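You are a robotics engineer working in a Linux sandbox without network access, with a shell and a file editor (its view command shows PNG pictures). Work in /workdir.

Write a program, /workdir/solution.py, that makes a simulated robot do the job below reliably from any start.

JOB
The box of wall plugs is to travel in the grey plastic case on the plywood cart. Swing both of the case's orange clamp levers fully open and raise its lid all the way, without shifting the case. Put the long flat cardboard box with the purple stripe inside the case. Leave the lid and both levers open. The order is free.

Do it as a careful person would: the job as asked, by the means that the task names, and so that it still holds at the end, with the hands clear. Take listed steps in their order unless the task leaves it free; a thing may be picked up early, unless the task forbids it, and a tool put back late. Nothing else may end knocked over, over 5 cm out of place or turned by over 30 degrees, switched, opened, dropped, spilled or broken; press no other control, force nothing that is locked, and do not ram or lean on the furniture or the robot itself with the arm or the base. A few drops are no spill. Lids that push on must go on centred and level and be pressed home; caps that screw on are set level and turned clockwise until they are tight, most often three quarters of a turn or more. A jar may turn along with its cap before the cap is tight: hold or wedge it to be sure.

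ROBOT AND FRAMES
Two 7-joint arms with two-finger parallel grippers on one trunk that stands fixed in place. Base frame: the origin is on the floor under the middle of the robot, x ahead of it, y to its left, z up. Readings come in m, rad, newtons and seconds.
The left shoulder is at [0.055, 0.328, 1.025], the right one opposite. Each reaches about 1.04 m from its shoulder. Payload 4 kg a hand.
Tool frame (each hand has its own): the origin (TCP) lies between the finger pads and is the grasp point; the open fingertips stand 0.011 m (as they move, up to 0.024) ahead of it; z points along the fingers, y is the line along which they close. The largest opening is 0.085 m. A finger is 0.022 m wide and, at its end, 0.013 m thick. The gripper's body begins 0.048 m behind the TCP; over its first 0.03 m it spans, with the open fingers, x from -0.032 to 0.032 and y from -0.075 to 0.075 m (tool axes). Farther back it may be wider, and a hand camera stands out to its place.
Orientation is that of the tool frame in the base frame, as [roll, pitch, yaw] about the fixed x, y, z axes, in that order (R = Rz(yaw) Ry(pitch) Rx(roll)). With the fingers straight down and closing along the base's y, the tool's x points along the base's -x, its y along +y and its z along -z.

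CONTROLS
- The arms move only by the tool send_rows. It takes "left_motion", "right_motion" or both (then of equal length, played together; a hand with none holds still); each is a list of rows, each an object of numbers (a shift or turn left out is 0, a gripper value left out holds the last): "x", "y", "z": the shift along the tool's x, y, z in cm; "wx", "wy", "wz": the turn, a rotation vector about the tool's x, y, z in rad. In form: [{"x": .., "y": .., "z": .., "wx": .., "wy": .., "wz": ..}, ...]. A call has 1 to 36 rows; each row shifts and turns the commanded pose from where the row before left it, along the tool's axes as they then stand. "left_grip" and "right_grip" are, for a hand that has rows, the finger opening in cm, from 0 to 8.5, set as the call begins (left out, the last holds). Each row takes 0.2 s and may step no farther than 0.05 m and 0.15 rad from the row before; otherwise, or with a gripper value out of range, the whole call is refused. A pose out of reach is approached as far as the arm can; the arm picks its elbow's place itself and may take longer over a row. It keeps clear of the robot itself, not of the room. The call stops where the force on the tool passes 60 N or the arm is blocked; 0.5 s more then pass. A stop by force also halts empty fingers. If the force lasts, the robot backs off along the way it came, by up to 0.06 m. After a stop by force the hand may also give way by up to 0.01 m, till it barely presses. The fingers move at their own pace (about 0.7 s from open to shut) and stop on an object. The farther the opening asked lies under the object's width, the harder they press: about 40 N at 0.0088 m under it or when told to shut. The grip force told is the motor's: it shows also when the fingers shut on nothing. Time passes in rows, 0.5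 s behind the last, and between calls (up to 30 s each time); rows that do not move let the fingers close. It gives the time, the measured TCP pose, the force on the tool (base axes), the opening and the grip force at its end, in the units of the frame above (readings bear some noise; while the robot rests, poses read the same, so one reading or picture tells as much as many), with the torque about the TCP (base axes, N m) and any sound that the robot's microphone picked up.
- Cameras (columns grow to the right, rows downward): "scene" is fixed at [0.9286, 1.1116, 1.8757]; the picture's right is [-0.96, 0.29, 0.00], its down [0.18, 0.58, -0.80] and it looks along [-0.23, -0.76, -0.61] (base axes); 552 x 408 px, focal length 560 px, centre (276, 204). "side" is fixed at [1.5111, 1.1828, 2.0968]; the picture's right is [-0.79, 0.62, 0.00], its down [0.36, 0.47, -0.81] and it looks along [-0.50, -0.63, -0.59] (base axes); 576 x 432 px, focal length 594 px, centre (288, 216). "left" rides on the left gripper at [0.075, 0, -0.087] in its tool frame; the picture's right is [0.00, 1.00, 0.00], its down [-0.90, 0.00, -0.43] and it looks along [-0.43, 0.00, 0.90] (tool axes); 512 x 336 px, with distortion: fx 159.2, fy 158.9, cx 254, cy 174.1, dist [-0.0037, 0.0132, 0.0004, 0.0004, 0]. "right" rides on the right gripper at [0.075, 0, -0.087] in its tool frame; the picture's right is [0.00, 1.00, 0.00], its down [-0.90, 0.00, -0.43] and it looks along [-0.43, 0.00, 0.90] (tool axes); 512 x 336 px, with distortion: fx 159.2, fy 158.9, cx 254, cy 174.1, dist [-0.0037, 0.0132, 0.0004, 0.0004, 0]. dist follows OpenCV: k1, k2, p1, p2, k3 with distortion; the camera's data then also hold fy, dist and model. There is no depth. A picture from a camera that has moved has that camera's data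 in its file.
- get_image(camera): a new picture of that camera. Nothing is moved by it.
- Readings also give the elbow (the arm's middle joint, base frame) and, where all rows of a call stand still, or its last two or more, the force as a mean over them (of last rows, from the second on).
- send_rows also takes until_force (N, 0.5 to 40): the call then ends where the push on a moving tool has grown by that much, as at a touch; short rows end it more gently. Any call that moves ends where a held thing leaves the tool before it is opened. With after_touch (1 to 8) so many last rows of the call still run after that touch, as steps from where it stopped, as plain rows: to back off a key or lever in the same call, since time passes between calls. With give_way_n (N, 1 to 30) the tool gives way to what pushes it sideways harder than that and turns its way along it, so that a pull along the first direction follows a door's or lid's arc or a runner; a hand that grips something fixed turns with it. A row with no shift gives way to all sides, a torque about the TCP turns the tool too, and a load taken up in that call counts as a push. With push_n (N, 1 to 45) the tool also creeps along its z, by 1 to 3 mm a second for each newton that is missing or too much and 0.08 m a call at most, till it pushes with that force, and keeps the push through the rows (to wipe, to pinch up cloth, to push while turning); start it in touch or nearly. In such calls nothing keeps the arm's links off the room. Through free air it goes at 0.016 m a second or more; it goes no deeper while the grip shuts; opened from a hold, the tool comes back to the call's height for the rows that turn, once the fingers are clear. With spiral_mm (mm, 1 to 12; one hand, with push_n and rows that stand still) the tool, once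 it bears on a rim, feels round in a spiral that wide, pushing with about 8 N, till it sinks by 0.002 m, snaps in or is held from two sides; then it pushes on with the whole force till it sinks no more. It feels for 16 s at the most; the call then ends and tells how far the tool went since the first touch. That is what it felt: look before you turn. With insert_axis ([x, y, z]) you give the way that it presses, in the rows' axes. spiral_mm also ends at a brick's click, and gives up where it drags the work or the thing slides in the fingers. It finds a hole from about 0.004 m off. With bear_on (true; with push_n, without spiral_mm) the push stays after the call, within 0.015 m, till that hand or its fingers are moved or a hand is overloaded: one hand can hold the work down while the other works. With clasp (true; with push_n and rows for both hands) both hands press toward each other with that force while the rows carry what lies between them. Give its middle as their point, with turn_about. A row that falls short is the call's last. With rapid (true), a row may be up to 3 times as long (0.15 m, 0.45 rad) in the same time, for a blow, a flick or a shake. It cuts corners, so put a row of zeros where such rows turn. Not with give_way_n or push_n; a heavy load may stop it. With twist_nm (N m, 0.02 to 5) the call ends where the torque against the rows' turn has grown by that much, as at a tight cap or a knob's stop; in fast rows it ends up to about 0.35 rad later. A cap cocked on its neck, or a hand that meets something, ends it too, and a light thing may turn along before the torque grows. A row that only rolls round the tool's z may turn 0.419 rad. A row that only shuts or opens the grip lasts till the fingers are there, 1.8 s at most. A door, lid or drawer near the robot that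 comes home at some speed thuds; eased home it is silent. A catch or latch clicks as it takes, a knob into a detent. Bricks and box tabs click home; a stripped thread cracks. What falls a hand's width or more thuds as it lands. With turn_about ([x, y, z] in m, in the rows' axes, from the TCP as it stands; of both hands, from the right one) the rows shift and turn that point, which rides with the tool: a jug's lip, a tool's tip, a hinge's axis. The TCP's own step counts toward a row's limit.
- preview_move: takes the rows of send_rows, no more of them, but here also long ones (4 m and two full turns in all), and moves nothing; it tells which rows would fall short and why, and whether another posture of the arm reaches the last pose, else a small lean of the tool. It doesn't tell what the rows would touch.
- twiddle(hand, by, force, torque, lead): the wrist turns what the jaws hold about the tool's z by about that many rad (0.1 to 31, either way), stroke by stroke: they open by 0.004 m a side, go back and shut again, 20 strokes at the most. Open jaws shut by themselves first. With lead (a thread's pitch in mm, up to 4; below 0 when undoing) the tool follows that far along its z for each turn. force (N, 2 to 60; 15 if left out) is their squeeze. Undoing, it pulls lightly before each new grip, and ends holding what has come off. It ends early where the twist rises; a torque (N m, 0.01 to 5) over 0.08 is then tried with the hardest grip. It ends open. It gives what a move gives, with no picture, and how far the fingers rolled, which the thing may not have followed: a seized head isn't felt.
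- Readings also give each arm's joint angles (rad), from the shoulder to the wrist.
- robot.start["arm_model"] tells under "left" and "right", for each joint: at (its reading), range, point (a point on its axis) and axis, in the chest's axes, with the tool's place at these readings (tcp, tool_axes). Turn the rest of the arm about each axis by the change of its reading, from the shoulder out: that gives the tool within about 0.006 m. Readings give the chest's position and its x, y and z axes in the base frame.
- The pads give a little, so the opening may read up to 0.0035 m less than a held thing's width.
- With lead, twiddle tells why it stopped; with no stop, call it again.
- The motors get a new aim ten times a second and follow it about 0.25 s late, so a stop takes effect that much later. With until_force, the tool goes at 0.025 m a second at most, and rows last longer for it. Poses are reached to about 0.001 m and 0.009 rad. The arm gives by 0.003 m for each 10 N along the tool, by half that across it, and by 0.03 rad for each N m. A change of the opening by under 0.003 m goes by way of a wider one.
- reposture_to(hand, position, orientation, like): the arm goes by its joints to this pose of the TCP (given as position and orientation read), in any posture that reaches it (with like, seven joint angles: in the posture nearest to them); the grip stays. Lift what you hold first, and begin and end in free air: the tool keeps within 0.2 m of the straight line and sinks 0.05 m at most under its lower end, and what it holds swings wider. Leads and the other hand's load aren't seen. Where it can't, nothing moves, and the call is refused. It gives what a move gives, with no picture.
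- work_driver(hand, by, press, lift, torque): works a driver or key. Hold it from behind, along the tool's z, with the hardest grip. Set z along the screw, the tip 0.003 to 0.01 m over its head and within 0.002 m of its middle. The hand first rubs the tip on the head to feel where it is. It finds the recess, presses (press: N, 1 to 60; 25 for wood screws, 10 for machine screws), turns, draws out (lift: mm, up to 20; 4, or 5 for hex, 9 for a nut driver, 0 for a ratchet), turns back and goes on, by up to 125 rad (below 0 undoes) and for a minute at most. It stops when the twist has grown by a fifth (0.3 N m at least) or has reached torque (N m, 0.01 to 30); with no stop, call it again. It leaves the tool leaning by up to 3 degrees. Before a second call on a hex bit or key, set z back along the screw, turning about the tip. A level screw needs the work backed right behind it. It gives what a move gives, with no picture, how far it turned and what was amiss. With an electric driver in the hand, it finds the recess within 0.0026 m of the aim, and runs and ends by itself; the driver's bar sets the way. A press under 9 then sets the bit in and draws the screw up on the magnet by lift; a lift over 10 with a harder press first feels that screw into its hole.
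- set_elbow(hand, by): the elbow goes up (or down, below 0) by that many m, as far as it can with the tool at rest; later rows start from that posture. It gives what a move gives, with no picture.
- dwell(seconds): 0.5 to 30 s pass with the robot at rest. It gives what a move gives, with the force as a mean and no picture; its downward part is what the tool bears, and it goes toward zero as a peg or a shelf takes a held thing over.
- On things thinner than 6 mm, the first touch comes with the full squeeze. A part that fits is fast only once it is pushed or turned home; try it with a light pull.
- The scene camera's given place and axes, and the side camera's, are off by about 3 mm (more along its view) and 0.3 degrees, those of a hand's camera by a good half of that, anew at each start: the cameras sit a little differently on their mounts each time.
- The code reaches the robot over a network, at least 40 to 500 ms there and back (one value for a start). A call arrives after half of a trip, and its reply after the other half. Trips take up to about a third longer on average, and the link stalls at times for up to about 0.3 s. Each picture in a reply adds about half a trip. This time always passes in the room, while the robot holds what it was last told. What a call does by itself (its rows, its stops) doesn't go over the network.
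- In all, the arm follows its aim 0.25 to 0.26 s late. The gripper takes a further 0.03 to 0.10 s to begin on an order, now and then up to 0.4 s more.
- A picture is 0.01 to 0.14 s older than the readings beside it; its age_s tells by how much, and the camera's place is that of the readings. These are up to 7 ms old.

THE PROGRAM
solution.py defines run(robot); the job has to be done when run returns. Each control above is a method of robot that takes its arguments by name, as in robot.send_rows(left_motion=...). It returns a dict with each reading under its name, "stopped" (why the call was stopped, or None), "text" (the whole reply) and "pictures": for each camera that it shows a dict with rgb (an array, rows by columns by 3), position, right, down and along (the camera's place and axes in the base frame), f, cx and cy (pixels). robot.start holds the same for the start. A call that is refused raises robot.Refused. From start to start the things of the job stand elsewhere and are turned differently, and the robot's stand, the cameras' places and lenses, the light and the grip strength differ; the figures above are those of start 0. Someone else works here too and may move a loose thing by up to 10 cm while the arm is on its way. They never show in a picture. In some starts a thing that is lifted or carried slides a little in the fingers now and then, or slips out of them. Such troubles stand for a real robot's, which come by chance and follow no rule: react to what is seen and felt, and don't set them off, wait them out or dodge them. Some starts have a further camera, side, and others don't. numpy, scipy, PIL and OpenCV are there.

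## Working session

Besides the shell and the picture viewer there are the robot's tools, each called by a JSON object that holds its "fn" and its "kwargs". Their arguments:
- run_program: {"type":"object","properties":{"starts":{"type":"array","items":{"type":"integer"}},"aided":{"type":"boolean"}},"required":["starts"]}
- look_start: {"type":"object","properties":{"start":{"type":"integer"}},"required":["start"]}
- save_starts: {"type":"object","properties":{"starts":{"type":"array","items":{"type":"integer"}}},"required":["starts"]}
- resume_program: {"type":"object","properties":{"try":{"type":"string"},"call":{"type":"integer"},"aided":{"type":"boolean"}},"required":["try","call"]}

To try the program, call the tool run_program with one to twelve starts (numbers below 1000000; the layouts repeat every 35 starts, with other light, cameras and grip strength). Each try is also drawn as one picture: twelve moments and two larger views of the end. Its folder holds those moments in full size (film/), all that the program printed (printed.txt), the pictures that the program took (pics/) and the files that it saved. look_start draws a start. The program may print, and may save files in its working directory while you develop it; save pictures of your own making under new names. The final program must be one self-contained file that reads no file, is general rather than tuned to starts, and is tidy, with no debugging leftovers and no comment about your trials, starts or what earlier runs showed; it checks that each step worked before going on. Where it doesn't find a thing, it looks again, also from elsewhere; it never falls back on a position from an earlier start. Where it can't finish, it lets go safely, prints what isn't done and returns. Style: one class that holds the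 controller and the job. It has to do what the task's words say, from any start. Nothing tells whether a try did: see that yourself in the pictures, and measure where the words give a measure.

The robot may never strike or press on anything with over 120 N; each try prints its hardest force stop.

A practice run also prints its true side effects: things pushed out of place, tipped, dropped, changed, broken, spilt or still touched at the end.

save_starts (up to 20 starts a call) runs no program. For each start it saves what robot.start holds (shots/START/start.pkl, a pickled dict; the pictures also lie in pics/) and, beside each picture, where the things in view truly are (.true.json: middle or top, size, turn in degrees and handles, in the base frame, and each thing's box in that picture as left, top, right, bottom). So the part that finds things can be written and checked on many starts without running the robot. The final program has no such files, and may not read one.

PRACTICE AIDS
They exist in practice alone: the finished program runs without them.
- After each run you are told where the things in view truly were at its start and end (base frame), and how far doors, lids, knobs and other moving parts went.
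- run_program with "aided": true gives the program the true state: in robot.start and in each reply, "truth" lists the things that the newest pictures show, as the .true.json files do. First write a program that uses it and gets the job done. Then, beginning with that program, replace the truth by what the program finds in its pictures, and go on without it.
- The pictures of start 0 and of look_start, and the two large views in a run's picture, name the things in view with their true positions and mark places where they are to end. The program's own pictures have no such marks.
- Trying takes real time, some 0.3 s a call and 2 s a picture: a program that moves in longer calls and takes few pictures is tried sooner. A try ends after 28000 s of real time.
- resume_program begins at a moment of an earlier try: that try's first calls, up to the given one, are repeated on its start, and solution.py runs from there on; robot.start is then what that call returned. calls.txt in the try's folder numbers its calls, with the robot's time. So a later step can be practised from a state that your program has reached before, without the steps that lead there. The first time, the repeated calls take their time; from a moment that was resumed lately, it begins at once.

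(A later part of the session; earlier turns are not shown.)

```bash
cd /workdir && cat src/10_geometry.py src/20_plans.py
```

```text
"""Swing the case's two levers open, raise its lid and put the box of wall plugs inside.

Poses are 4x4 matrices. A block (a cuboid) is the 4x4 matrix that maps the cube [-1, 1]^3 onto it.
The case's frame lies on the bench under the case's middle: x to its front, y along its hinge, z up.
"""
import itertools
from functools import partial

import cv2
import numpy as np
from scipy import ndimage
from scipy.spatial.transform import Rotation

X, Y, Z = np.eye(3)
CUBE = np.array(list(itertools.product((-1.0, 1.0), repeat=3)))
RANDOM = np.random.default_rng(0)


# ---------------------------------------------------------------- poses and blocks

def best_of(results):
    """Of results that each begin with their score, the best."""
    return max(results, key=lambda result: result[0])


def unit(v):
    return v / np.maximum(np.linalg.norm(v, axis=-1, keepdims=True), 1e-12)


def pose(position=(0, 0, 0), axes=np.eye(3)):
    position = np.asarray(position, float)
    out = np.zeros(np.broadcast_shapes(position.shape[:-1], axes.shape[:-2]) + (4, 4))
    out[..., :3, :3], out[..., :3, 3], out[..., 3, 3] = axes, position, 1
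    return out


def spin(vector):
    """Rotation matrices of rotation vectors."""
    vector = np.asarray(vector, float)
    return Rotation.from_rotvec(vector.reshape(-1, 3)).as_matrix().reshape(vector.shape + (3,))


def swing(pivot, axis, degrees):
    """The motion that turns about an axis through a pivot."""
    return pose(pivot, spin(np.radians(degrees)[..., None] * axis)) @ pose(-pivot)


def shifted(choice):
    """Poses from shifts along x, y, z and turns in degrees about z, y and x, as far as these are given."""
    full = np.zeros(choice.shape[:-1] + (6,))
    full[..., :choice.shape[-1]] = choice
    return pose(full[..., :3], spin(np.radians(full[..., :2:-1])))


def place(frame, points):
    return points @ frame[..., :3, :3].swapaxes(-1, -2) + frame[..., None, :3, 3]


def block(x, y, z):
    low, high = np.array([x, y, z], float).T
    return pose((low + high) / 2, np.diag(np.abs(high - low) / 2))


def grown(blocks, margin):
    out = np.array(blocks)
    out[..., :3, :3] *= 1 + margin / np.linalg.norm(out[..., :3, :3], axis=-2, keepdims=True)
    return out


def blend(start, end, shares):
    """Poses on the straight way between two poses; the shares of the way become the last index."""
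    turn = end[..., :3, :3] @ start[..., :3, :3].swapaxes(-1, -2)
    turn = Rotation.from_matrix(turn.reshape(-1, 3, 3)).as_rotvec().reshape(turn.shape[:-2] + (1, 3))
    shares = np.asarray(shares)[:, None]
    position = start[..., None, :3, 3] * (1 - shares) + end[..., None, :3, 3] * shares
    return pose(position, spin(turn * shares) @ start[..., None, :3, :3])


def apart(a, b):
    """Distance and angle between two poses."""
    cosine = (np.sum(a[..., :3, :3] * b[..., :3, :3], axis=(-1, -2)) - 1) / 2
    return np.linalg.norm(a[..., :3, 3] - b[..., :3, 3], axis=-1), np.arccos(np.clip(cosine, -1, 1))


def subdivide(start, goals, step, angle):
    """The way from a pose through the goals, in steps no longer than given."""
    out = []
    for goal in goals:
        distance, turn = apart(start, goal)
        count = max(1, int(np.ceil(max(distance / step, turn / angle))))
        out.extend(blend(start, goal, np.arange(1, count + 1) / count))
        start = goal
    return np.array(out)


def shadows(a, b):
    """The axes that may part two blocks, with the blocks' offset and joint half width along each."""
    a, b = np.broadcast_arrays(a.astype(np.float32), b.astype(np.float32))
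    edges = np.concatenate([a[..., :3, :3], b[..., :3, :3]], -1)
    ways = unit(edges.swapaxes(-1, -2))
    across = np.cross(ways[..., :3, None, :], ways[..., None, 3:, :]).reshape(ways.shape[:-2] + (9, 3))
    across = np.where(np.abs(across).sum(-1, keepdims=True) < 1e-3, ways[..., :1, :], across)
    axes = np.concatenate([ways, unit(across)], -2)
    return axes, (axes @ (b - a)[..., :3, 3:])[..., 0], np.abs(axes @ edges).sum(-1)


def clearance(moving, fixed, far=0.08):
    """The least gap, up to far, between two sets of blocks (last index); below 0 where they overlap."""
    a, b = np.broadcast_arrays(moving[..., :, None, :, :], fixed[..., None, :, :, :])
    half = np.linalg.norm(fixed[..., :3, :3], axis=-2)
    middle = (moving[..., :, None, None, :3, 3] - fixed[..., None, :, None, :3, 3]) @ (
        fixed[..., :3, :3] / half[..., None, :])[..., None, :, :, :]
    radius = np.linalg.norm(moving[..., :3, :3], axis=(-1, -2))[..., None]
    near = np.linalg.norm(np.maximum(np.abs(middle[..., 0, :]) - half[..., None, :, :], 0), axis=-1) - radius < far
    gaps = np.full(near.shape, far)
    _, offset, width = shadows(a[near], b[near])
    gaps[near] = np.minimum((np.abs(offset) - width).max(-1), far)
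    return gaps.min((-1, -2))


def travel(moving, fixed, way):
    """How far a set of blocks goes along a way till it meets another (inf: never), and the contact's normal."""
    axes, offset, width = shadows(moving[..., :, None, :, :], fixed[..., None, :, :, :])
    rate = (axes * np.asarray(way)[..., None, None, None, :]).sum(-1)
    rate = np.where(np.abs(rate) < 1e-6, 1e-6, rate)
    enter, leave = offset / rate - width / np.abs(rate), offset / rate + width / np.abs(rate)
    normal = np.take_along_axis(axes, enter.argmax(-1)[..., None, None], -2)[..., 0, :]
    first = np.where(enter.max(-1) <= leave.min(-1), enter.max(-1), np.inf)
    first, normal = first.reshape(first.shape[:-2] + (-1,)), normal.reshape(first.shape[:-2] + (-1, 3))
    return first.min(-1), np.take_along_axis(normal, first.argmin(-1)[..., None, None], -2)[..., 0, :]


def search(score, bounds, tries=600, rounds=12):
    """The best parameters within bounds and their score: the best of random samples, bred on."""
    low, high = np.array(bounds, float).T
    samples = RANDOM.uniform(low, high, (tries, len(low)))
    values = np.concatenate([score(part) for part in np.array_split(samples, 1 + tries // 200)])
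    for count in np.geomspace(32, 8, rounds).astype(int):
        kept = np.argsort(-values)[:count]
        samples, values = samples[kept], values[kept]
        parent, a, b = samples[RANDOM.integers(count, size=(3, 64))]
        step = (a - b) * RANDOM.uniform(0, 0.8, (64, 1)) + RANDOM.normal(size=a.shape) * (high - low) * count / 1200
        fresh = np.clip(parent + step, low, high)
        samples, values = np.vstack([samples, fresh]), np.concatenate([values, score(fresh)])
    return samples[values.argmax()], values.max()


def merit(margin, enough):
    """Score of a margin: 0 with enough, -1 with none, and falling fast below that."""
    lack = np.clip(1 - margin / enough, 0, 30)
    return -np.where(lack < 1, lack ** 2, 25 * lack - 24)


# ---------------------------------------------------------------- the things of the job

BENCH = pose(0.88 * Z)
HALF_TURN = pose(axes=spin(np.pi * Z))

BODY = block((-0.13, 0.13), (-0.18, 0.18), (0, 0.085))
FLOOR = 0.005
BOTTOM = block((-0.13, 0.13), (-0.18, 0.18), (-0.1, FLOOR))
WALLS = np.array([block((s * 0.125, s * 0.13), (-0.18, 0.18), (0, 0.085)) for s in (-1, 1)]
                 + [block((-0.13, 0.13), (s * 0.175, s * 0.18), (0, 0.085)) for s in (-1, 1)])
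LID_TOP, LID_FRONT = 0.11, 0.13
LID = block((-0.13, 0.13), (-0.18, 0.18), (0.085, LID_TOP))
TAB = block((0.13, 0.144), (-0.05, 0.05), (0.097, 0.105))
HINGE = np.array([-0.134, 0, 0.097])
LID_OPEN = 105.0
LEVER_LENGTH = 0.0525
LEVER = block((-0.005, 0.005), (-0.018, 0.018), (-0.003, LEVER_LENGTH))     # about its pivot
PIVOTS = np.array([[0.137, -0.108, 0.055], [0.137, 0.108, 0.055]])
LEVER_FREE, LEVER_DRAGGED, LEVER_OPEN = 30.0, 40.0, 80.0

# Other things may stand anywhere round the case and its open levers, up to this height.
CLUTTER = (-0.5, 0.21)
SURROUNDINGS = np.array([block((0.19, 3), (-3, 3), CLUTTER), block((-3, -0.16), (-3, 3), CLUTTER),
                         block((-3, 3), (0.21, 3), CLUTTER), block((-3, 3), (-3, -0.21), CLUTTER)])

PLUG_BOX = block((-0.0875, 0.0875), (-0.025, 0.025), (-0.021, 0.021))
ON_ITS_SIDE = block((-0.0875, 0.0875), (-0.021, 0.021), (-0.025, 0.025))


def lid_frame(degrees):
    return swing(HINGE, -Y, np.asarray(degrees, float))


def lever_frame(index, degrees):
    return pose(PIVOTS[index], spin(np.radians(degrees)[..., None] * Y))


def case_blocks(lid, levers):
    """The case with its lid and levers at these angles: lid, tab, levers, walls and floor."""
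    lid = lid_frame(lid)[..., None, :, :] @ np.array([LID, TAB])
    rest = np.array([lever_frame(index, angle) @ LEVER for index, angle in enumerate(levers)] + [*WALLS, BOTTOM])
    return np.concatenate([lid, np.broadcast_to(rest, lid.shape[:-3] + rest.shape)], -3)


# ---------------------------------------------------------------- the robot

HANDS = ('left', 'right')
OTHER = dict(zip(HANDS, HANDS[::-1]))
SHOULDERS = {'left': np.array([0.06, 0.335, 1.025]), 'right': np.array([0.06, -0.335, 1.025])}
JOINT_SIGNS = {'left': np.ones(7), 'right': np.array([-1, 1, -1, 1, -1, 1, -1])}
FULL_OPENING, HOOK_OPENING, PICK_OPENING = 0.085, 0.075, 0.07
GRIP_DEPTH, RELEASE = 0.011, 0.01       # of the TCP under the box's top; how much wider the fingers open to let go
SQUEEZE = 0.0055            # the opening asked for lies this far under the box's width: card bears no full grip
HOLDING = 2.0               # the least grip force of a hold
HOVER = 0.014               # of the fingers over a lever
BEARING = [0.008, 0.0075, 0.006, 0.004, 0.002]      # how far the aim lies under the lever's top along the drag
CAMERA = pose((0.075, 0, -0.087), unit(np.array([[0, 1, 0], [-0.9, 0, -0.43], [-0.43, 0, 0.9]])).T)
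UPPER_ARM, FOREARM, HAND_LENGTH = 0.4208, 0.3143, 0.3095
DRAWN_BACK = np.array([0, -0.18, 0, 1.41, 0, 1.1, 0])       # joint angles with the hand high and near the robot
AT_REST = {hand: DRAWN_BACK - 0.7 * np.eye(7)[0] * JOINT_SIGNS[hand] for hand in HANDS}     # and swung outward
FINGERS = 4                 # the first blocks of the hand are the two pads and their backs


def fingertip(opening):
    """How far the fingertips stand ahead of the TCP."""
    return np.sqrt(0.0575 ** 2 - (opening / 2 - 0.0055) ** 2) - 0.0343


def hand_blocks(opening):
    """The hand in the tool frame: pads, finger backs, knuckles, links, palm, body, plug, cameras and wrist."""
    half, tip = opening / 2, fingertip(opening)
    knuckle = -0.033 + 2.4 * (tip - fingertip(FULL_OPENING))
    slant = np.arcsin((half - 0.0055) / 0.0575)
    finger = [block((-0.011, 0.011), (half, half + 0.0075), (tip - 0.0375, tip)),
              block((-0.009, 0.009), (half + 0.0075, half + 0.0135), (tip - 0.045, tip - 0.005)),
              block((-0.007, 0.007), (half + 0.012, half + 0.036), (-0.07, knuckle)),
              pose([0, 0.0127, -0.079], spin(-slant * X)) @ block((-0.0195, 0.0195), (-0.006, 0.006), (0, 0.064))]
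    fingers = [pose(axes=np.diag([side, side, 1])) @ part for part in finger for side in (-1, 1)]
    return np.array(fingers + [block((-0.02, 0.02), (-0.03, 0.03), (-0.07, -0.05)),
                               block((-0.032, 0.032), (-0.04, 0.04), (-0.145, -0.062)),
                               block((-0.054, -0.03), (-0.022, 0.022), (-0.125, -0.083)),
                               block((0.03, 0.1), (-0.02, 0.02), (-0.13, -0.083)),
                               block((0.03, 0.09), (-0.047, 0.047), (-0.2, -0.145)),
                               block((-0.038, 0.038), (-0.038, 0.038), (-0.31, -0.145))])


def aimed(shoulder, target, angles):
    """Tool axes: from pointing at the target with the camera on top, dipped, veered and rolled by three angles."""
    ahead = unit((target - shoulder) * [1, 1, 0])
    level = np.stack([np.broadcast_to(Z, ahead.shape), np.cross(ahead, Z), ahead], -1)
    dip, veer, roll = np.moveaxis(np.radians(angles), -1, 0)[..., None]
    return level @ spin(-dip * Y + veer * X) @ spin(roll * Z)


def arm_shape(shoulder, tools):
    """With the elbow up, at these tool poses: the reach to spare (m), the arm's two links and its joint angles."""
    wrist = tools[..., :3, 3] - HAND_LENGTH * tools[..., :3, 2]
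    span = np.linalg.norm(wrist - shoulder, axis=-1, keepdims=True)
    along = (wrist - shoulder) / span
    side = unit(np.cross(along, Z))
    foot = np.clip((span ** 2 + UPPER_ARM ** 2 - FOREARM ** 2) / (2 * span), 0, UPPER_ARM)
    elbow = shoulder + along * foot + np.cross(side, along) * np.sqrt(UPPER_ARM ** 2 - foot ** 2)
    links, leans = [], []
    for a, b, length in ((shoulder, elbow, UPPER_ARM), (elbow, wrist, FOREARM)):
        way = unit(b - a)
        axes = np.stack([np.cross(side, way), side, way], -1)
        links.append(pose((a + b) / 2, axes * [0.045, 0.055, length / 2 + 0.03]))
        leans.append(np.arctan2(axes[..., 2, 0], way[..., 2]))
    hand = axes.swapaxes(-1, -2) @ tools[..., :3, :3]
    joints = np.stack([-np.arctan2(along[..., 1], along[..., 0]), leans[0], 0 * leans[0], leans[1] - leans[0],
                       np.arctan2(-hand[..., 1, 2], -hand[..., 0, 2]), np.arccos(np.clip(hand[..., 2, 2], -1, 1)),
                       np.arctan2(-hand[..., 2, 1], hand[..., 2, 0])], -1)
    rolls = np.abs(np.unwrap(joints[..., [4, 6]], axis=-2)).max(-1)
    spare = np.minimum.reduce([UPPER_ARM + FOREARM - 0.004 - span[..., 0], span[..., 0] - 0.27,
                               0.2 * (1.98 - joints[..., 5]), 0.1 * (2.85 - rolls)])
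    return spare, np.stack(links, -3), joints


def arm_pose(shoulder, joints):
    """The tool poses at these joint angles, with the elbow up."""
    q = np.moveaxis(joints, -1, 0)[..., None]
    upper = spin(-q[0] * Z) @ spin(q[1] * Y)
    fore = upper @ spin(q[3] * Y)
    axes = fore @ spin((q[4] + np.pi) * Z) @ spin(-q[5] * Y) @ spin(q[6] * Z)
    return pose(shoulder + UPPER_ARM * upper[..., 2] + FOREARM * fore[..., 2] + HAND_LENGTH * axes[..., 2], axes)


# ---------------------------------------------------------------- plans, all in the case's frame

def leading(blocks, way, softness):
    """The foremost spot of a set of blocks along a way, as a mean of its corners, and how far they reach."""
    corners = place(blocks, CUBE).reshape(blocks.shape[:-3] + (-1, 3))
    reach = corners @ way
    weight = np.exp((reach - reach.max(-1, keepdims=True)) / softness)[..., None]
    return (corners * weight).sum(-2) / weight.sum(-2), reach.max(-1)


def arm_merit(shoulder, path, hand, lid, sway=0):
    """Score of tool poses for reach, for room beside the lid as the elbow sways, and for keeping over other things."""
    spare, links, joints = arm_shape(shoulder, path)
    parts = np.concatenate([path[..., None, :, :] @ hand, links], -3)
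    beside = clearance(links, (lid_frame(lid) @ LID)[..., None, :, :], 0.05 + sway) - sway
    near = clearance(parts[..., 2:-3, :, :], SURROUNDINGS, 0.0)
    far = clearance(parts[..., [-3, -1], None, :, :], SURROUNDINGS, 0.03).min(-2) - 0.03
    return (merit(spare.min(-1), 0.04) + merit(beside.min(-1), 0.05) + 10 * near.min(-1)
            + far @ [20, 50] - 0.05 * (joints[..., [4, 6]] ** 2).sum(-1).max(-1))


LEVER_GRIPS = [(25, 88), (-50, 50), (-110, 110), (-0.006, 0.006)]


def lever_merit(shoulder, path, index, angles, levers, lid):
    """Score of poses of the shut hand at a lever, which stands at these angles, for room and reach."""
    hand = hand_blocks(0)
    parts = path[:, :, None] @ hand
    others = np.delete(case_blocks(lid, levers), 2 + index, 0)
    own = (lever_frame(index, angles) @ LEVER)[:, None]
    gap = np.minimum(clearance(parts[:, :, FINGERS:], others, 0.012), clearance(parts[:, :, FINGERS:], own, 0.012))
    overhang = leading(parts[:, -1, :2 * FINGERS], X, 1)[1] - 0.195
    return (merit(gap.min(1) + 0.002, 0.012) + arm_merit(shoulder, path[:, [0, -1]], hand, lid) - 40 * overhang
            + merit(clearance(parts[:, angles > 20, :FINGERS], others, 0.006).min(1), 0.006))


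def plan_drag(shoulder, index, levers, lid):
    """The shut fingers bear on the lever's top and drag it out by friction. Gives the score and the tool poses."""
    angles = np.linspace(levers[index], LEVER_DRAGGED, 5)
    frames = lever_frame(index, angles)
    top = frames @ pose(LEVER_LENGTH * Z)

    def lay_out(choice):
        axes = aimed(shoulder, PIVOTS[index], choice[:, :3])
        tips = pose(axes=axes)[:, None] @ hand_blocks(0)[:FINGERS]
        lowest, depth = leading(tips, -Z, 0.0015)
        first = (top[0, :3, 3] + choice[:, 3:] * Y - lowest) * [1, 1, 0] + (top[0, 2, 3] + depth[:, None]) * Z
        free, _ = travel(pose(first + 0.05 * X)[:, None] @ tips, (pose(0.002 * X) @ LID)[None], -X)
        first[:, 0] += np.maximum(0.05 - free, 0)
        held = place(top, np.clip(first + lowest - top[0, :3, 3], -0.005, 0.005) * X).swapaxes(0, 1)
        over = first[:, None] + held - held[:, :1] + 0.02 * Z
        fall, face = travel(pose(over)[:, :, None] @ tips[:, None], (frames @ LEVER)[:, None], -Z)
        return pose(over - np.minimum(fall, 0.05)[..., None] * Z, axes[:, None]), np.abs(face[:, 0, 2])

    def score(choice):
        path, square = lay_out(choice)
        return merit(square - 0.9, 0.1) + lever_merit(shoulder, path[:, ::4], index, angles[::4], levers, lid)

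    choice, value = search(score, LEVER_GRIPS, 400)
    return value, lay_out(choice[None])[0][0]


def plan_push(shoulder, index, levers, lid):
    """The shut fingers get behind the lever and push it down. Gives the score and the tool poses."""
    angles = np.r_[np.linspace(np.clip(levers[index] - 8, 30, 60), 72, 5), 76, 80, 84]

    def lay_out(choice):
        axes = aimed(shoulder, PIVOTS[index], choice[:, :3])
        tips = pose(axes=axes)[:, None] @ hand_blocks(0)[:FINGERS]
        places, square = [], []
        for frame in lever_frame(index, angles):
            way = frame[:3, 0]
            spot, _ = leading(tips, unit(way - 0.6 * frame[:3, 2]), 0.0015)
            behind = place(frame, np.array([[-0.025, 0, LEVER_LENGTH - 0.0065]])) + choice[:, 3:] * Y - spot
            gap, face = travel(pose(behind)[:, None] @ tips, (frame @ LEVER)[None], way)
            places.append(behind + np.minimum(gap, 0.05)[:, None] * way)
            square.append(np.abs(face @ way))
        return pose(np.stack(places, 1), axes[:, None]), np.min(square[:6], 0)

    def score(choice):
        path, square = lay_out(choice)
        some = [0, 2, 5]
        return merit(square - 0.7, 0.3) + lever_merit(shoulder, path[:, some], index, angles[some], levers, lid)

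    choice, value = search(score, LEVER_GRIPS, 400)
    return value, lay_out(choice[None])[0][0]


def hook_entry(tool, angle):
    """From under the tab of the lid at this angle, the pose a little lower and clear of the tab."""
    return pose(lid_frame(angle)[:3, :3] @ [0.02, 0, -0.006]) @ tool


def plan_hook(shoulder, start, levers):
    """One finger of the open hand goes under the lid's tab and follows its arc from the start angle to the stop.

    Gives the score and the tool poses along the arc.
    """
    hand = hand_blocks(HOOK_OPENING)

    def lay_out(choice, angles):
        lids = lid_frame(angles)
        risen = np.sin(np.radians(np.minimum(angles, 90)))[:, None]
        axes = aimed(shoulder, (lids @ TAB)[:, :3, 3], choice[:, None, :3] + risen * choice[:, None, 3:6])
        lower = (aimed(shoulder, TAB[:3, 3], choice[:, :3])[:, 2, 1] < 0).astype(int)
        axes = lids[:, :3, :3].swapaxes(-1, -2) @ axes
        finger = pose(axes=axes)[:, :, None] @ hand[np.stack([lower, lower + 2], 1)][:, None]
        spot, reach = leading(finger, -X, 0.004)
        below = np.stack([LID_FRONT + 0.0035 + reach, choice[:, 6:] - spot[..., 1], 0.03 - spot[..., 2]], -1)
        rise, face = travel(pose(below)[:, :, None] @ finger, TAB[None], Z)
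        _, outer = travel(pose(below + 0.005 * X)[:, :, None] @ finger, TAB[None], Z)
        square = np.minimum(np.abs(face[..., 2]), np.abs(outer[..., 2])).min(1)
        return lids @ pose(below + np.minimum(rise, 0.1)[..., None] * Z, axes), merit(square - 0.55, 0.4)

    def score(choice):
        angles = start + (LID_OPEN - start) * np.array([0, 0.14, 0.33, 0.57, 0.8, 1])
        path, contact = lay_out(choice, angles)
        parts, case = path[:, :, None] @ hand, case_blocks(angles, levers)
        gap = clearance(parts[:, :, FINGERS:], case, 0.01).min(1)
        tips = clearance(parts[:, :, :FINGERS], np.delete(case, 1, 1), 0.003).min(1)
        path[:, 0] = hook_entry(path[:, 0], start)
        return 2 * contact + merit(gap + 0.001, 0.01) + merit(tips, 0.003) + arm_merit(shoulder, path, hand, angles)

    bounds = [(10, 50), (-70, 70), (-130, 130), (-50, 10), (-40, 40), (-40, 40), (-0.043, 0.043)]
    choice, value = search(score, bounds, 800, 20)
    angles = np.r_[np.linspace(start, 98, 29), 100, 101.5, 102.5, LID_OPEN + 2.5]
    return value, lay_out(choice[None], angles)[0][0]


WAY_ROOM = 0.025


def plan_way(shoulder, case, start, goal, hand, fixed):
    """A way between two tool poses: up and back from each, and between these by the joints, bent as needed.

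    Gives by how much it lacks the room wanted beside the fixed blocks, and the tool poses.
    """
    shoulder = place(np.linalg.inv(case), shoulder[None])[0]
    rest = DRAWN_BACK + np.arctan2(case[1, 0], case[0, 0]) * np.eye(7)[0]
    legs = np.array([0.2, 0.55, 1])

    def lay_out(choice, count):
        ends = [pose(end[:3, 3] + up[:, None] * Z - back[:, None] * end[:3, 2], end[:3, :3])
                for end, up, back in ((start, *choice.T[:2]), (goal, *choice.T[2:4]))]
        first, last = (arm_shape(shoulder, end[:, None])[2] for end in ends)
        for joints in (first, last):
            joints[..., 0] -= 2 * np.pi * np.round((joints[..., 0] - rest[0]) / (2 * np.pi))
        shares = np.arange(1, count)[:, None] / count
        joints = first + (last - first) * shares
        bend = (rest - joints) * [1, 1, 1, 1, 0, 0.5, 0] * choice[:, None, 4:5] + choice[:, None, 5:]
        middle = arm_pose(shoulder, joints + bend * np.sin(np.pi * shares))
        return np.concatenate([blend(start, ends[0], legs), middle, blend(goal, ends[1], legs[::-1])], 1)

    def gaps(path):
        spare, links, _ = arm_shape(shoulder, path)
        parts = np.concatenate([path[..., None, :, :] @ hand, links], -3)
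        return spare, clearance(parts, fixed, 0.04), clearance(np.delete(parts, -2, -3), SURROUNDINGS, 0.05)

    def score(choice):
        path = lay_out(choice, 12)
        spare, gap, over = gaps(path)
        distance, turn = apart(path[:, 1:], path[:, :-1])
        length = np.maximum(distance, 0.2 * turn).sum(1)
        return (merit(spare, 0.02) + 3 * merit(gap, 0.04) + 20 * (over - 0.05)).sum(1) - 4 * length

    ends = np.array([[start], [goal]])
    spare, end_gaps, _ = gaps(ends)
    for freedom, tries, rounds in ((0, 60, 4), (0.3, 400, 12), (0.7, 1000, 24)):
        bounds = [(0, 0.25), (0, 0.2)] * 2 + [(0, 1), *np.outer([1, 1, 0, 1, 1.5, 1.5, 1.5], [-freedom, freedom])]
        path = np.concatenate([lay_out(search(score, bounds, tries, rounds)[0][None], 12)[0], [goal]])
        steps = subdivide(path[0], path[1:], 0.02, 0.1)
        reach, gap, _ = gaps(steps)
        lack = (np.minimum((end_gaps - 0.003 + 0.15 * apart(ends, steps)[0]).min(0), WAY_ROOM) - gap).max()
        if lack < 0 and reach.min() > min(0, spare.min() - 0.002):
            break
    return lack, path
```

```bash
cd /workdir && cat src/25_boxplans.py src/30_vision.py src/35_boxvision.py
```

```text
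def plan_look(shoulder, points, hand, case, lid, rolls):
    """A tool pose from which the hand's camera sees the points over the fingers, steeply and from near by."""
    middle = points.mean(0)

    def lay_out(choice):
        axes = aimed(shoulder, middle, choice[:, :3])
        return pose(middle, axes) @ pose(choice[:, 3:4] * X - choice[:, 4:] * Z - CAMERA[:3, 3])

    def score(choice):
        tools = lay_out(choice)
        eyes = tools @ CAMERA
        seen = place(np.linalg.inv(eyes), points)
        across, down = np.moveaxis(seen[..., :2] / np.maximum(seen[..., 2:], 0.01), -1, 0)
        framed = np.minimum.reduce([1.5 - np.abs(across), 1.0 + down, 0.15 - down]).min(-1)
        rays = points - eyes[:, None, :3, 3]
        free, _ = travel(grown(eyes @ pose(axes=0.001 * np.eye(3)), 0.01)[:, None, None], case[:1], rays)
        parts = tools[:, None] @ hand
        room = clearance(parts, np.concatenate([case, SURROUNDINGS]), 0.05)
        return (merit(framed, 0.1) + merit(room, 0.05) - 3 * ((free > 0) & (free < 0.9)).mean(-1) - 5 * choice[:, 4]
                - 2 * unit(rays)[..., 2].mean(-1) + arm_merit(shoulder, tools[:, None], hand, lid, sway=0.06))

    choice, value = search(score, [(15, 100), (-70, 70), rolls, (-0.08, 0.08), (0.18, 0.5)], 300, 8)
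    return value, lay_out(choice[None])[0]


def grasp_on(shape, shift, pitch):
    """Tool poses in a box's frame: shifted along its top, pitched down from its x, and closing across it.

    The lower the pitch, the shallower the grasp, so that the links behind the pads don't pinch the box's edges.
    """
    pitch = np.radians(pitch)[..., None]
    depth = np.minimum(GRIP_DEPTH, 0.028 * np.sin(pitch) - 0.0195 * np.cos(pitch) - 0.005)
    return pose(shift[..., None] * X + (shape[2, 2] - depth) * Z, spin(pitch * Y) @ np.array([Z, -Y, X]))


def rise_from(tools, height, back):
    """Tool poses on the way up from the given ones, drawn back a little against the fingers' heading."""
    step = height * Z - back[..., None] * unit(tools[..., :3, 2] * [1, 1, 0])
    return pose(step[..., None, :] * np.array([[0], [0.15], [0.45], [0.73], [1]])) @ tools[..., None, :, :]


def pick_merit(shoulder, box, shape, grasps, case):
    """Score of grasps on a box where it lies, and the ways up from them."""
    hand = hand_blocks(PICK_OPENING)
    path = rise_from(box @ grasps, max(0.09, CLUTTER[1] + 0.02 - box[2, 3]), np.full(len(grasps), 0.035))
    closed = clearance((grasps[:, None] @ hand_blocks(2 * shape[1, 1]))[:, 8:], shape[None], 0.01)
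    room = clearance(path[:, :, None] @ hand, case, 0.015).min(1)
    return (merit(closed, 0.01) + merit(room, 0.015) - (grasps[:, 0, 3] / 0.07) ** 2
            + arm_merit(shoulder, path[:, [0, -1]], hand, LID_OPEN)), path


def place_merit(shoulder, shape, grasps, choice, case, contents):
    """Score of places on the case's floor for the box in these grasps, and the ways up from them."""
    hand = hand_blocks(2 * shape[1, 1] + RELEASE)
    ahead = np.degrees(np.arctan2(-shoulder[1], -shoulder[0]))
    box = pose(choice[:, :1] * X + choice[:, 1:2] * Y + (FLOOR + shape[2, 2]) * Z,
               spin(np.radians(ahead + choice[:, 2:3]) * Z))
    path = rise_from(box @ grasps, 0.11, choice[:, 3])
    boxes = path @ (np.linalg.inv(grasps) @ shape)[:, None]
    parts = path[:, :, None] @ hand
    room = np.minimum(clearance(parts, case[:-1], 0.02), clearance(boxes[:, :, None], case[:-1], 0.02)).min(1)
    lowest = np.concatenate([boxes[:, :1], parts[:, 0, :FINGERS]], 1)
    crowding = np.clip(1 - clearance(lowest[:, None], contents[:, None], 0.015) / 0.015, 0, 1.3) ** 4
    return merit(room - 0.004, 0.014) - crowding.sum(1) + arm_merit(shoulder, path[:, [0, -1]], hand, LID_OPEN), path


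GRASPS = [(-0.052, 0.052), (35, 90)]
APPROACH = 0.09
PLACES = [(-0.1, 0.1), (-0.15, 0.15), (-100, 100), (0, 0.06)]


def plan_place(shoulder, shape, grasp, case, contents):
    """The score of the best place for a box that is held in this grasp, and the way up from it."""
    turned = grasp if grasp[0, 2] > 0 else HALF_TURN @ grasp

    def lay_out(choice):
        return place_merit(shoulder, shape, np.tile(turned, (len(choice), 1, 1)), choice, case, contents)

    choice, value = search(lambda choice: lay_out(choice)[0], PLACES, 1000, 16)
    return value, lay_out(choice[None])[1][0]


def plan_grasp(shoulder, shape, case, contents, merit_of):
    """The score and the grasp that is best both for putting the box into the case and by a further measure."""
    def score(choice):
        grasps = grasp_on(shape, *choice.T[:2])
        return merit_of(grasps) + place_merit(shoulder, shape, grasps, choice[:, 2:], case, contents)[0]

    choice, value = search(score, GRASPS + PLACES, 1500, 24)
    return value, grasp_on(shape, *choice[:2])


def sharing_merit(grasps, other):
    """Score of grasps for their room beside another hand's grasp on the same box."""
    hand = hand_blocks(FULL_OPENING)
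    return merit(clearance(grasps[:, None] @ hand, other @ hand) - 0.02, 0.03)


def plan_offer(shape, merit_of):
    """The score and the grasp that is best by a measure among those that leave the box's far end to the other hand."""
    taken = HALF_TURN @ grasp_on(shape, np.array(-0.048), np.array(58.0))

    def score(choice):
        grasps = grasp_on(shape, *choice.T)
        return merit_of(grasps) + sharing_merit(grasps, taken)

    choice, value = search(score, GRASPS, 200, 6)
    return value, grasp_on(shape, *choice)


def astray(points, start, end):
    """How far points lie to the side of the stretch between two places, as seen from above."""
    offsets, way = (points - start)[..., :2], (end - start)[:2]
    return np.linalg.norm(offsets - np.clip(offsets @ way / (way @ way + 1e-9), 0, 1)[..., None] * way, axis=-1)


def plan_meeting(shoulders, grasps, shape, obstacles, source):
    """The score and the box's pose where two hands best hold it together: low, over its way from source to case."""
    hand = hand_blocks(FULL_OPENING)
    across = unit(shoulders[1] - shoulders[0]) * np.sign(grasps[0][0, 2])
    facing = pose(axes=spin(np.arctan2(across[1], across[0]) * Z))

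    def lay_out(choice):
        return pose(choice[:, :3]) @ facing @ shifted(choice * [0, 0, 0, 1, 1, 1])

    def score(choice):
        boxes = lay_out(choice)
        value, arms = -3 * choice[:, 2] - 60 * astray(choice[:, :3], source, 0 * source) ** 2, []
        for shoulder, grasp, fixed in zip(shoulders, grasps, obstacles):
            path = boxes[:, None] @ grasp @ pose(np.outer([0, -APPROACH], Z))
            parts = np.concatenate([path[:, 0, None] @ hand, (boxes @ shape)[:, None]], 1)
            room = clearance(parts, np.concatenate([fixed, SURROUNDINGS]), 0.05)
            value += arm_merit(shoulder, path, hand, LID_OPEN) + merit(room, 0.05)
            arms.append(arm_shape(shoulder, path)[1][:, 0])
        return value + merit(clearance(*arms) - 0.03, 0.05)

    choice, value = search(score, [(-0.4, 0.4), (-0.4, 0.4), (0.25, 0.55), (-60, 60), (-25, 25), (-90, 90)], 1000, 16)
    return value, lay_out(choice[None])[0]


# ---------------------------------------------------------------- seeing

def view_of(picture, hiding):
    """A picture with its camera's pose, and with the blocks that may hide things from it."""
    axes = np.array([picture['right'], picture['down'], picture['along']]).T
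    shades = np.log(np.asarray(picture['rgb'], np.float32) + 12)
    return dict(picture, eye=pose(picture['position'], axes), shades=shades, hiding=hiding)


def within(frame, view):
    """The same view, told in another frame."""
    return dict(view, eye=np.linalg.inv(frame) @ view['eye'], hiding=np.linalg.inv(frame) @ view['hiding'])


def project(view, points):
    """The columns and rows at which points appear, and whether they lie within the picture."""
    offsets = (points - view['eye'][:3, 3]).reshape(-1, 3)
    x, y, depth = (view['eye'][:3, :3].T @ offsets.T).reshape((3,) + points.shape[:-1]).astype(np.float32)
    x, y = x / np.maximum(depth, 1e-3), y / np.maximum(depth, 1e-3)
    k1, k2, p1, p2, k3 = np.float32(view.get('dist', np.zeros(5)))
    r = np.minimum(x * x + y * y, 4)
    bulge = 1 + r * (k1 + r * (k2 + r * k3)) + 2 * p1 * y + 2 * p2 * x
    column = view['cx'] + view['f'] * (x * bulge + p2 * r)
    row = view['cy'] + view.get('fy', view['f']) * (y * bulge + p1 * r)
    rows, columns, _ = view['shades'].shape
    return np.stack([column, row], -1), (r < 4) & (column > 2) & (row > 2) & (column < columns - 3) & (row < rows - 3)


def sample(image, spots):
    maps = np.clip(spots, -1e4, 1e4).astype(np.float32).reshape(len(spots), -1, 2)
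    values = cv2.remap(image, maps, None, cv2.INTER_LINEAR, borderMode=cv2.BORDER_REPLICATE)
    return values.reshape(spots.shape[:-1] + image.shape[2:])


def first_hit(eye, points, blocks):
    """At what share of the way from the eye to each point it first meets one of the blocks (inf: never)."""
    shares = np.full(points.shape[:-1], np.inf)
    for inverse in np.linalg.inv(blocks):
        start, way = place(inverse, eye[None, :3, 3])[0], (points - eye[:3, 3]) @ inverse[:3, :3].T
        way = np.where(np.abs(way) < 1e-9, 1e-9, way)
        enter, leave = (-start / way - 1 / np.abs(way)).max(-1), (-start / way + 1 / np.abs(way)).min(-1)
        shares = np.where((enter < leave) & (enter > 0), np.minimum(enter, shares), shares)
    return shares


def in_sight(view, points, blocks=np.zeros((0, 4, 4))):
    return project(view, points)[1] & (first_hit(view['eye'], points, np.concatenate([view['hiding'], blocks])) > 1)


def grid(xs, ys, z):
    return np.stack(np.broadcast_arrays(np.asarray(xs)[:, None], np.asarray(ys), z), -1)


def outline(xs, ys, z, piece=0.04):
    """The edges of a level rectangle, cut into pieces of five points each."""
    corners = grid(xs, ys, z)[[0, 0, 1, 1, 0], [0, 1, 1, 0, 0]]
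    return np.concatenate([np.linspace(a, b, 5 * int(np.ceil(np.linalg.norm(b - a) / piece)) + 2)[1:-1]
                           for a, b in zip(corners, corners[1:])]).reshape(-1, 5, 3)


def contrast(view, edges, width):
    """How clearly the colour changes across pieces of edge, from 0 to 1, within so many pixels."""
    spots, _ = project(view, edges)
    across = width * unit(spots[..., -1:, :] - spots[..., :1, :])[..., ::-1] * [1, -1]
    image = cv2.GaussianBlur(view['shades'], (0, 0), 0.7 * width)
    step = np.linalg.norm((sample(image, spots + across) - sample(image, spots - across)).mean(-2), axis=-1)
    return step / (step + 0.3)


RIBS = [(-0.1178, -0.0977), (0.0977, 0.1178)]
RIB_END, RIB_TOP = 0.1035, 0.111
LID_EDGES = np.concatenate([outline((-0.1278, 0.1278), (-0.1785, 0.1785), 0.1074)]
                           + [outline((-RIB_END, RIB_END), rib, RIB_TOP) for rib in RIBS])
RIM_EDGES = outline((-0.13, 0.13), (-0.18, 0.18), 0.085)


def spot_case(view):
    """Searches the bench for a plain lid with two dark ribs. Gives the likeness and the pose, front or back."""
    cell = 0.0065
    points = grid(np.arange(0.25, 1.3, cell), np.arange(-0.8, 0.8, cell), LID_TOP)
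    seen = in_sight(view, points).astype(np.float32)
    shades = sample(view['shades'], project(view, points)[0])
    grey = shades.mean(-1)
    grey, tint = grey - ndimage.median_filter(grey, 9), shades[..., 0] - shades[..., 2]
    layers = seen[..., None] * np.stack([seen, -grey, tint, grey ** 2 + tint ** 2], -1)
    cells, best = grid(*[np.arange(-33, 34) * cell] * 2, 0), (0, pose())
    for yaw in np.radians(np.arange(0, 180, 3)):
        x, y, _ = np.moveaxis(np.abs(cells @ spin(yaw * Z)), -1, 0)
        lid = (x < 0.12) & (y < 0.17)
        ribs = (x < RIB_END) & (y > RIBS[1][0]) & (y < RIBS[1][1])
        (count, dark, tinted, power), (on_ribs, ribs_dark, _, _) = (
            np.moveaxis(cv2.filter2D(layers, -1, mask.astype(np.float32), borderType=cv2.BORDER_CONSTANT), -1, 0)
            for mask in (lid, ribs))
        count = np.maximum(count, 1)
        spread = (power - (dark ** 2 + tinted ** 2) / count + 0.001 * lid.sum()) * ribs.sum()
        likeness = (ribs_dark - dark * on_ribs / count) / np.sqrt(np.maximum(spread, 1))
        if likeness.max() > best[0]:
            best = likeness.max(), pose(points.reshape(-1, 3)[likeness.argmax()] * [1, 1, 0], spin(yaw * Z))
    return best


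def fit_edges(view, edges, reach):
    """Moves edges within a reach till they lie on the picture's. Gives their mean contrast and the motion."""
    motion = pose()
    for share, width in ((1, 2.0), (0.2, 1.0)):
        moved = place(motion, edges)
        moved = moved[in_sight(view, moved).all(-1)]
        if len(moved) < 12:
            return 0, motion
        choice, value = search(lambda choice: contrast(view, place(shifted(choice)[:, None], moved), width).mean(-1),
                               np.outer([reach, reach, 0.7 * reach, 200 * reach], [-share, share]))
        motion = shifted(choice) @ motion
    return value, motion


def settle(motions, eyes):
    """The level motion that explains those which one camera saw from several poses, sitting a little off its mount."""
    system = np.vstack([np.hstack([np.eye(3)[:, :2], eye[:3, :3]]) for eye in eyes] + [0.3 * np.eye(5)[2:]])
    x, y = np.linalg.lstsq(system, np.r_[motions[:, :3, 3].ravel(), 0, 0, 0], rcond=None)[0][:2]
    return pose((x, y, 0), spin(np.arcsin(motions[:, 1, 0]).mean() * Z))


def lid_angle(view):
    """The angle at which the outline of a lid that stands open best lies on the picture's edges; None if none does."""
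    angles, matches = np.arange(76, 109), []
    edges = np.concatenate([RIM_EDGES, outline((-0.1278, 0.1278), (-0.1785, 0.1785), 0.1074)])
    for lid in lid_frame(angles):
        moved = place(lid, edges[edges[:, 2, 0] > 0])
        seen = in_sight(view, moved, grown(lid @ LID, -0.004)[None]).all(-1)
        matches.append((contrast(view, moved, 1.0) * seen).sum() / (seen.sum() + 3))
    return angles[np.argmax(matches)] if max(matches) > 0.3 else None


# What is printed on each long face of the box: mean colour, and extent in hundredths from the left and the top.
PRINT = [((218, 175, 112), 0, 100, 0, 100), ((88, 65, 95), 0, 100, 0, 25), ((160, 140, 145), 5, 54, 3, 23),
         ((125, 102, 68), 20, 80, 31, 59), ((180, 142, 102), 5, 30, 64, 80), ((185, 170, 150), 68, 96, 68, 95)]
BACKGROUND = (140, 110, 75)
TONES = np.array([[0.2, 0.2, 0.2], [0, -1.2, 1.2], [0.8, -0.8, 0]], np.float32).T      # brightness and two hues


def levelled(tones, seen):
    """The tones at a face's points in sight, less their mean. Brightness is levelled row by row, against shadows."""
    sums, counts = (tones * seen).sum(-2, keepdims=True), seen.sum(-2, keepdims=True)
    return seen * (tones - np.where(X, sums / np.maximum(counts, 1), sums.sum(-3, keepdims=True) / counts.sum()))


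def box_faces(view, box, shape, blur):
    """For each long face in sight: its points, which of them are seen, its print either way up, and its weight."""
    image = np.zeros((100, 100, 3), np.float32)
    for colour, left, right, top, bottom in PRINT:
        image[left:right, top:bottom] = TONES.T @ np.log((np.array(colour) + 12) / (np.array(BACKGROUND) + 12))
    for face in shape @ pose(axes=spin(np.outer([0, -1, 1], np.pi / 2 * X))):
        points = place(face, grid(np.linspace(0.95, -0.95, 20), np.linspace(-0.89, 0.91, 11), 1.01))
        seen = in_sight(view, place(box, points))[..., None].astype(np.float32)
        facing = unit(view['eye'][:3, 3] - box[:3, 3]) @ unit((box @ face)[:3, 2])
        if facing > 0.25 and seen.mean() > 0.2:
            widths = blur / 0.00175, blur / 0.00046 / facing, 0
            soft = ndimage.gaussian_filter(image, widths, mode='constant')[2::5, 5:96:9]
            yield points, seen, levelled(np.stack([soft, soft[::-1, ::-1]]), seen), facing * seen.mean()


def box_gauge(view, box, shape, blur):
    """A function that tells, for poses near the box's, how well each face's print matches, and the score of all."""
    pixel = np.linalg.norm(box[:3, 3] - view['eye'][:3, 3]) / view['f']
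    image = cv2.GaussianBlur(view['shades'], (0, 0), max(blur / pixel, 0.5)) @ TONES
    faces = list(box_faces(view, box, shape, np.hypot(blur, 0.7 * pixel)))
    edges = outline(*np.outer(np.diag(shape)[:2], [-1, 1]), shape[2, 2], 0.02)
    edges = edges[in_sight(view, place(box, edges)).all(-1)]

    def gauge(boxes):
        likeness = np.zeros(len(boxes))
        for points, seen, prints, weight in faces:
            found = levelled(sample(image, project(view, place(boxes[:, None], points))[0]), seen)[:, None]
            match = 2 * (found * prints).sum((2, 3, 4)) / (found ** 2 + prints ** 2).sum((2, 3, 4))
            likeness += match.max(1) * weight / sum(face[3] for face in faces)
        if len(edges) < 4:
            return likeness, likeness
        sharpness = contrast(view, place(boxes[:, None], edges), max(1.2, 0.6 * blur / pixel)).mean(-1)
        return likeness, likeness + 0.5 * sharpness

    return gauge


def fit_box(views, box, shape, reach, tries=600, blurs=(0.004, 0.002)):
    """Moves the box till its print and outline match the pictures. Gives the likeness and the pose.

    The reach is that of shifts along the first line of sight and the box's x, y, z, and of turns about its z and y.
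    """
    for stage, blur in enumerate(blurs):
        gauges = [box_gauge(view, box, shape, blur) for view in views]
        sight = unit(box[:3, 3] - views[0]['eye'][:3, 3])

        def lay_out(choice):
            return pose(choice[:, :1] * sight) @ box @ shifted(choice[:, 1:])

        choice, _ = search(lambda choice: sum(gauge(lay_out(choice))[1] for gauge in gauges),
                           np.outer(reach, [-1, 1]) / 3.5 ** stage, tries, 16)
        box = lay_out(choice[None])[0]
    return np.mean([gauge(box[None])[0] for gauge in gauges]), box


def spot_box(view):
    """Searches round the purple patches in a view of the bench for the box. Gives the likeness and the pose."""
    points = grid(np.arange(0.2, 1.35, 0.004), np.arange(-0.8, 0.9, 0.004), 0.11)
    red, green, blue = np.moveaxis(sample(view['shades'], project(view, points)[0]), -1, 0)
    purple = (blue - green > 0.12) & (red - green > 0.04) & (blue - red > -0.12)
    purple[purple] = in_sight(view, points[purple])
    labels = ndimage.label(ndimage.binary_dilation(purple, iterations=3))[0] * purple
    sizes, best = np.bincount(labels.ravel())[1:], (0, pose())
    for label in np.argsort(-sizes)[:3]:
        if sizes[label] >= 15 and best[0] < 0.75:
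            patch = points[labels == label + 1]
            along = np.linalg.eigh(np.cov(patch[:, :2].T))[1][:, 1]
            guess = pose(patch.mean(0), spin(np.arctan2(along[1], along[0]) * Z))
            depth = 0.09 / abs(unit(patch.mean(0) - view['eye'][:3, 3])[2])
            best = best_of([best, fit_box([view], guess, PLUG_BOX, [depth, 0.06, 0.045, 0, 14, 12], 3000)])
    return best


def measure_box(views):
    """The likeness, the pose and the shape of the box, flat or on its side, from two views of the bench."""
    likeness, guess = best_of(spot_box(view) for view in views)
    if likeness < 0.45:
        return likeness, guess, PLUG_BOX
    guess = fit_box(views, guess, PLUG_BOX, [0.06, 0.015, 0.015, 0.015, 10, 20], 2000, (0.006, 0.003))[1]
    return best_of((*fit_box(views, guess, shape, [0.008, 0.005, 0.005, 0.005, 3, 6], 400, (0.003, 0.002)), shape)
                   for shape in (PLUG_BOX, ON_ITS_SIDE))


def slide_between(before, now, shape):
    """How a held box has slid between the pads, from two views of that hand's camera, the first in the box's frame.

    Gives the likeness of its print in the two views, and the motion.
    """
    points = place(shape, grid(np.linspace(-0.97, 0.97, 60), np.linspace(-0.9, 0.9, 18), 1).reshape(-1, 3))
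    points = points[in_sight(before, points)]

    def fit(motion, share, blur, tries):
        first, second = (cv2.GaussianBlur(grey, (0, 0), blur) - cv2.GaussianBlur(grey, (0, 0), 2 * blur)
                         for grey in (before['shades'].mean(-1), now['shades'].mean(-1)))
        known = unit(np.tanh(10 * sample(first, project(before, points[None])[0])[0]))

        def lay_out(choice):
            return motion @ pose(choice[..., :1] * X + choice[..., 1:2] * Z, spin(np.radians(choice[..., 2:]) * Y))

        def likeness(choice):
            return unit(np.tanh(10 * sample(second, project(before, place(lay_out(choice), points))[0]))) @ known

        choice, value = search(likeness, np.outer([0.035, 0.035, 30], [-share, share]), tries, 16)
        return value, lay_out(choice)

    return best_of(fit(fit(pose(), share, 2, int(4000 * share))[1], 0.1, 1, 200) for share in (0.15, 0.5, 1))


def lever_angle(views, index, lid):
    """The angle at which a lever best covers the orange in the pictures; None if they don't show it."""
    angles = np.arange(0, LEVER_OPEN + 1, 2)
    shared, either = np.zeros((2, len(angles)))
    for view in views:
        span = np.arange(-0.05, 0.05, 0.0015)
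        points = PIVOTS[index] + 0.025 * (X + Z) + grid(span, span, 0) @ view['eye'][:3, :3].T
        spots, inside = project(view, points)
        red, green, blue = np.moveaxis(sample(view['shades'], spots), -1, 0)
        nearest = first_hit(view['eye'], points, np.concatenate([view['hiding'], [lid_frame(lid) @ LID, BODY]]))
        masks = np.array([first_hit(view['eye'], points, lever[None]) < nearest
                          for lever in lever_frame(index, angles) @ LEVER]) & inside
        orange = (red - green > 0.45) & (red - blue > 0.9) & masks.any(0)
        shared, either = shared + (masks & orange).sum((1, 2)), either + (masks | orange).sum((1, 2))
    match = shared / (either + 30)
    return angles[match.argmax()] if match.max() > 0.3 else None


def case_contents(view):
    """Blocks round the blue connectors on the case's floor, and one far off."""
    points = grid(np.arange(-0.12, 0.12, 0.002), np.arange(-0.17, 0.17, 0.002), 0.018)
    red, _, blue = np.moveaxis(sample(view['shades'], project(view, points)[0]), -1, 0)
    seen = in_sight(view, points, WALLS)
    tinted = seen & (blue - red > np.median((blue - red)[seen]) + 0.2)
    labels, _ = ndimage.label(ndimage.binary_closing(tinted, iterations=2))
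    patches = [points[part].reshape(-1, 3)[[0, -1]].T for part in ndimage.find_objects(labels)]
    return np.array([grown(block(x, y, (-0.1, 0.1)), 0.003) for x, y, _ in patches if np.ptp(x) * np.ptp(y) > 5e-5]
                    + [block((1, 2), (1, 2), (1, 2))])
```

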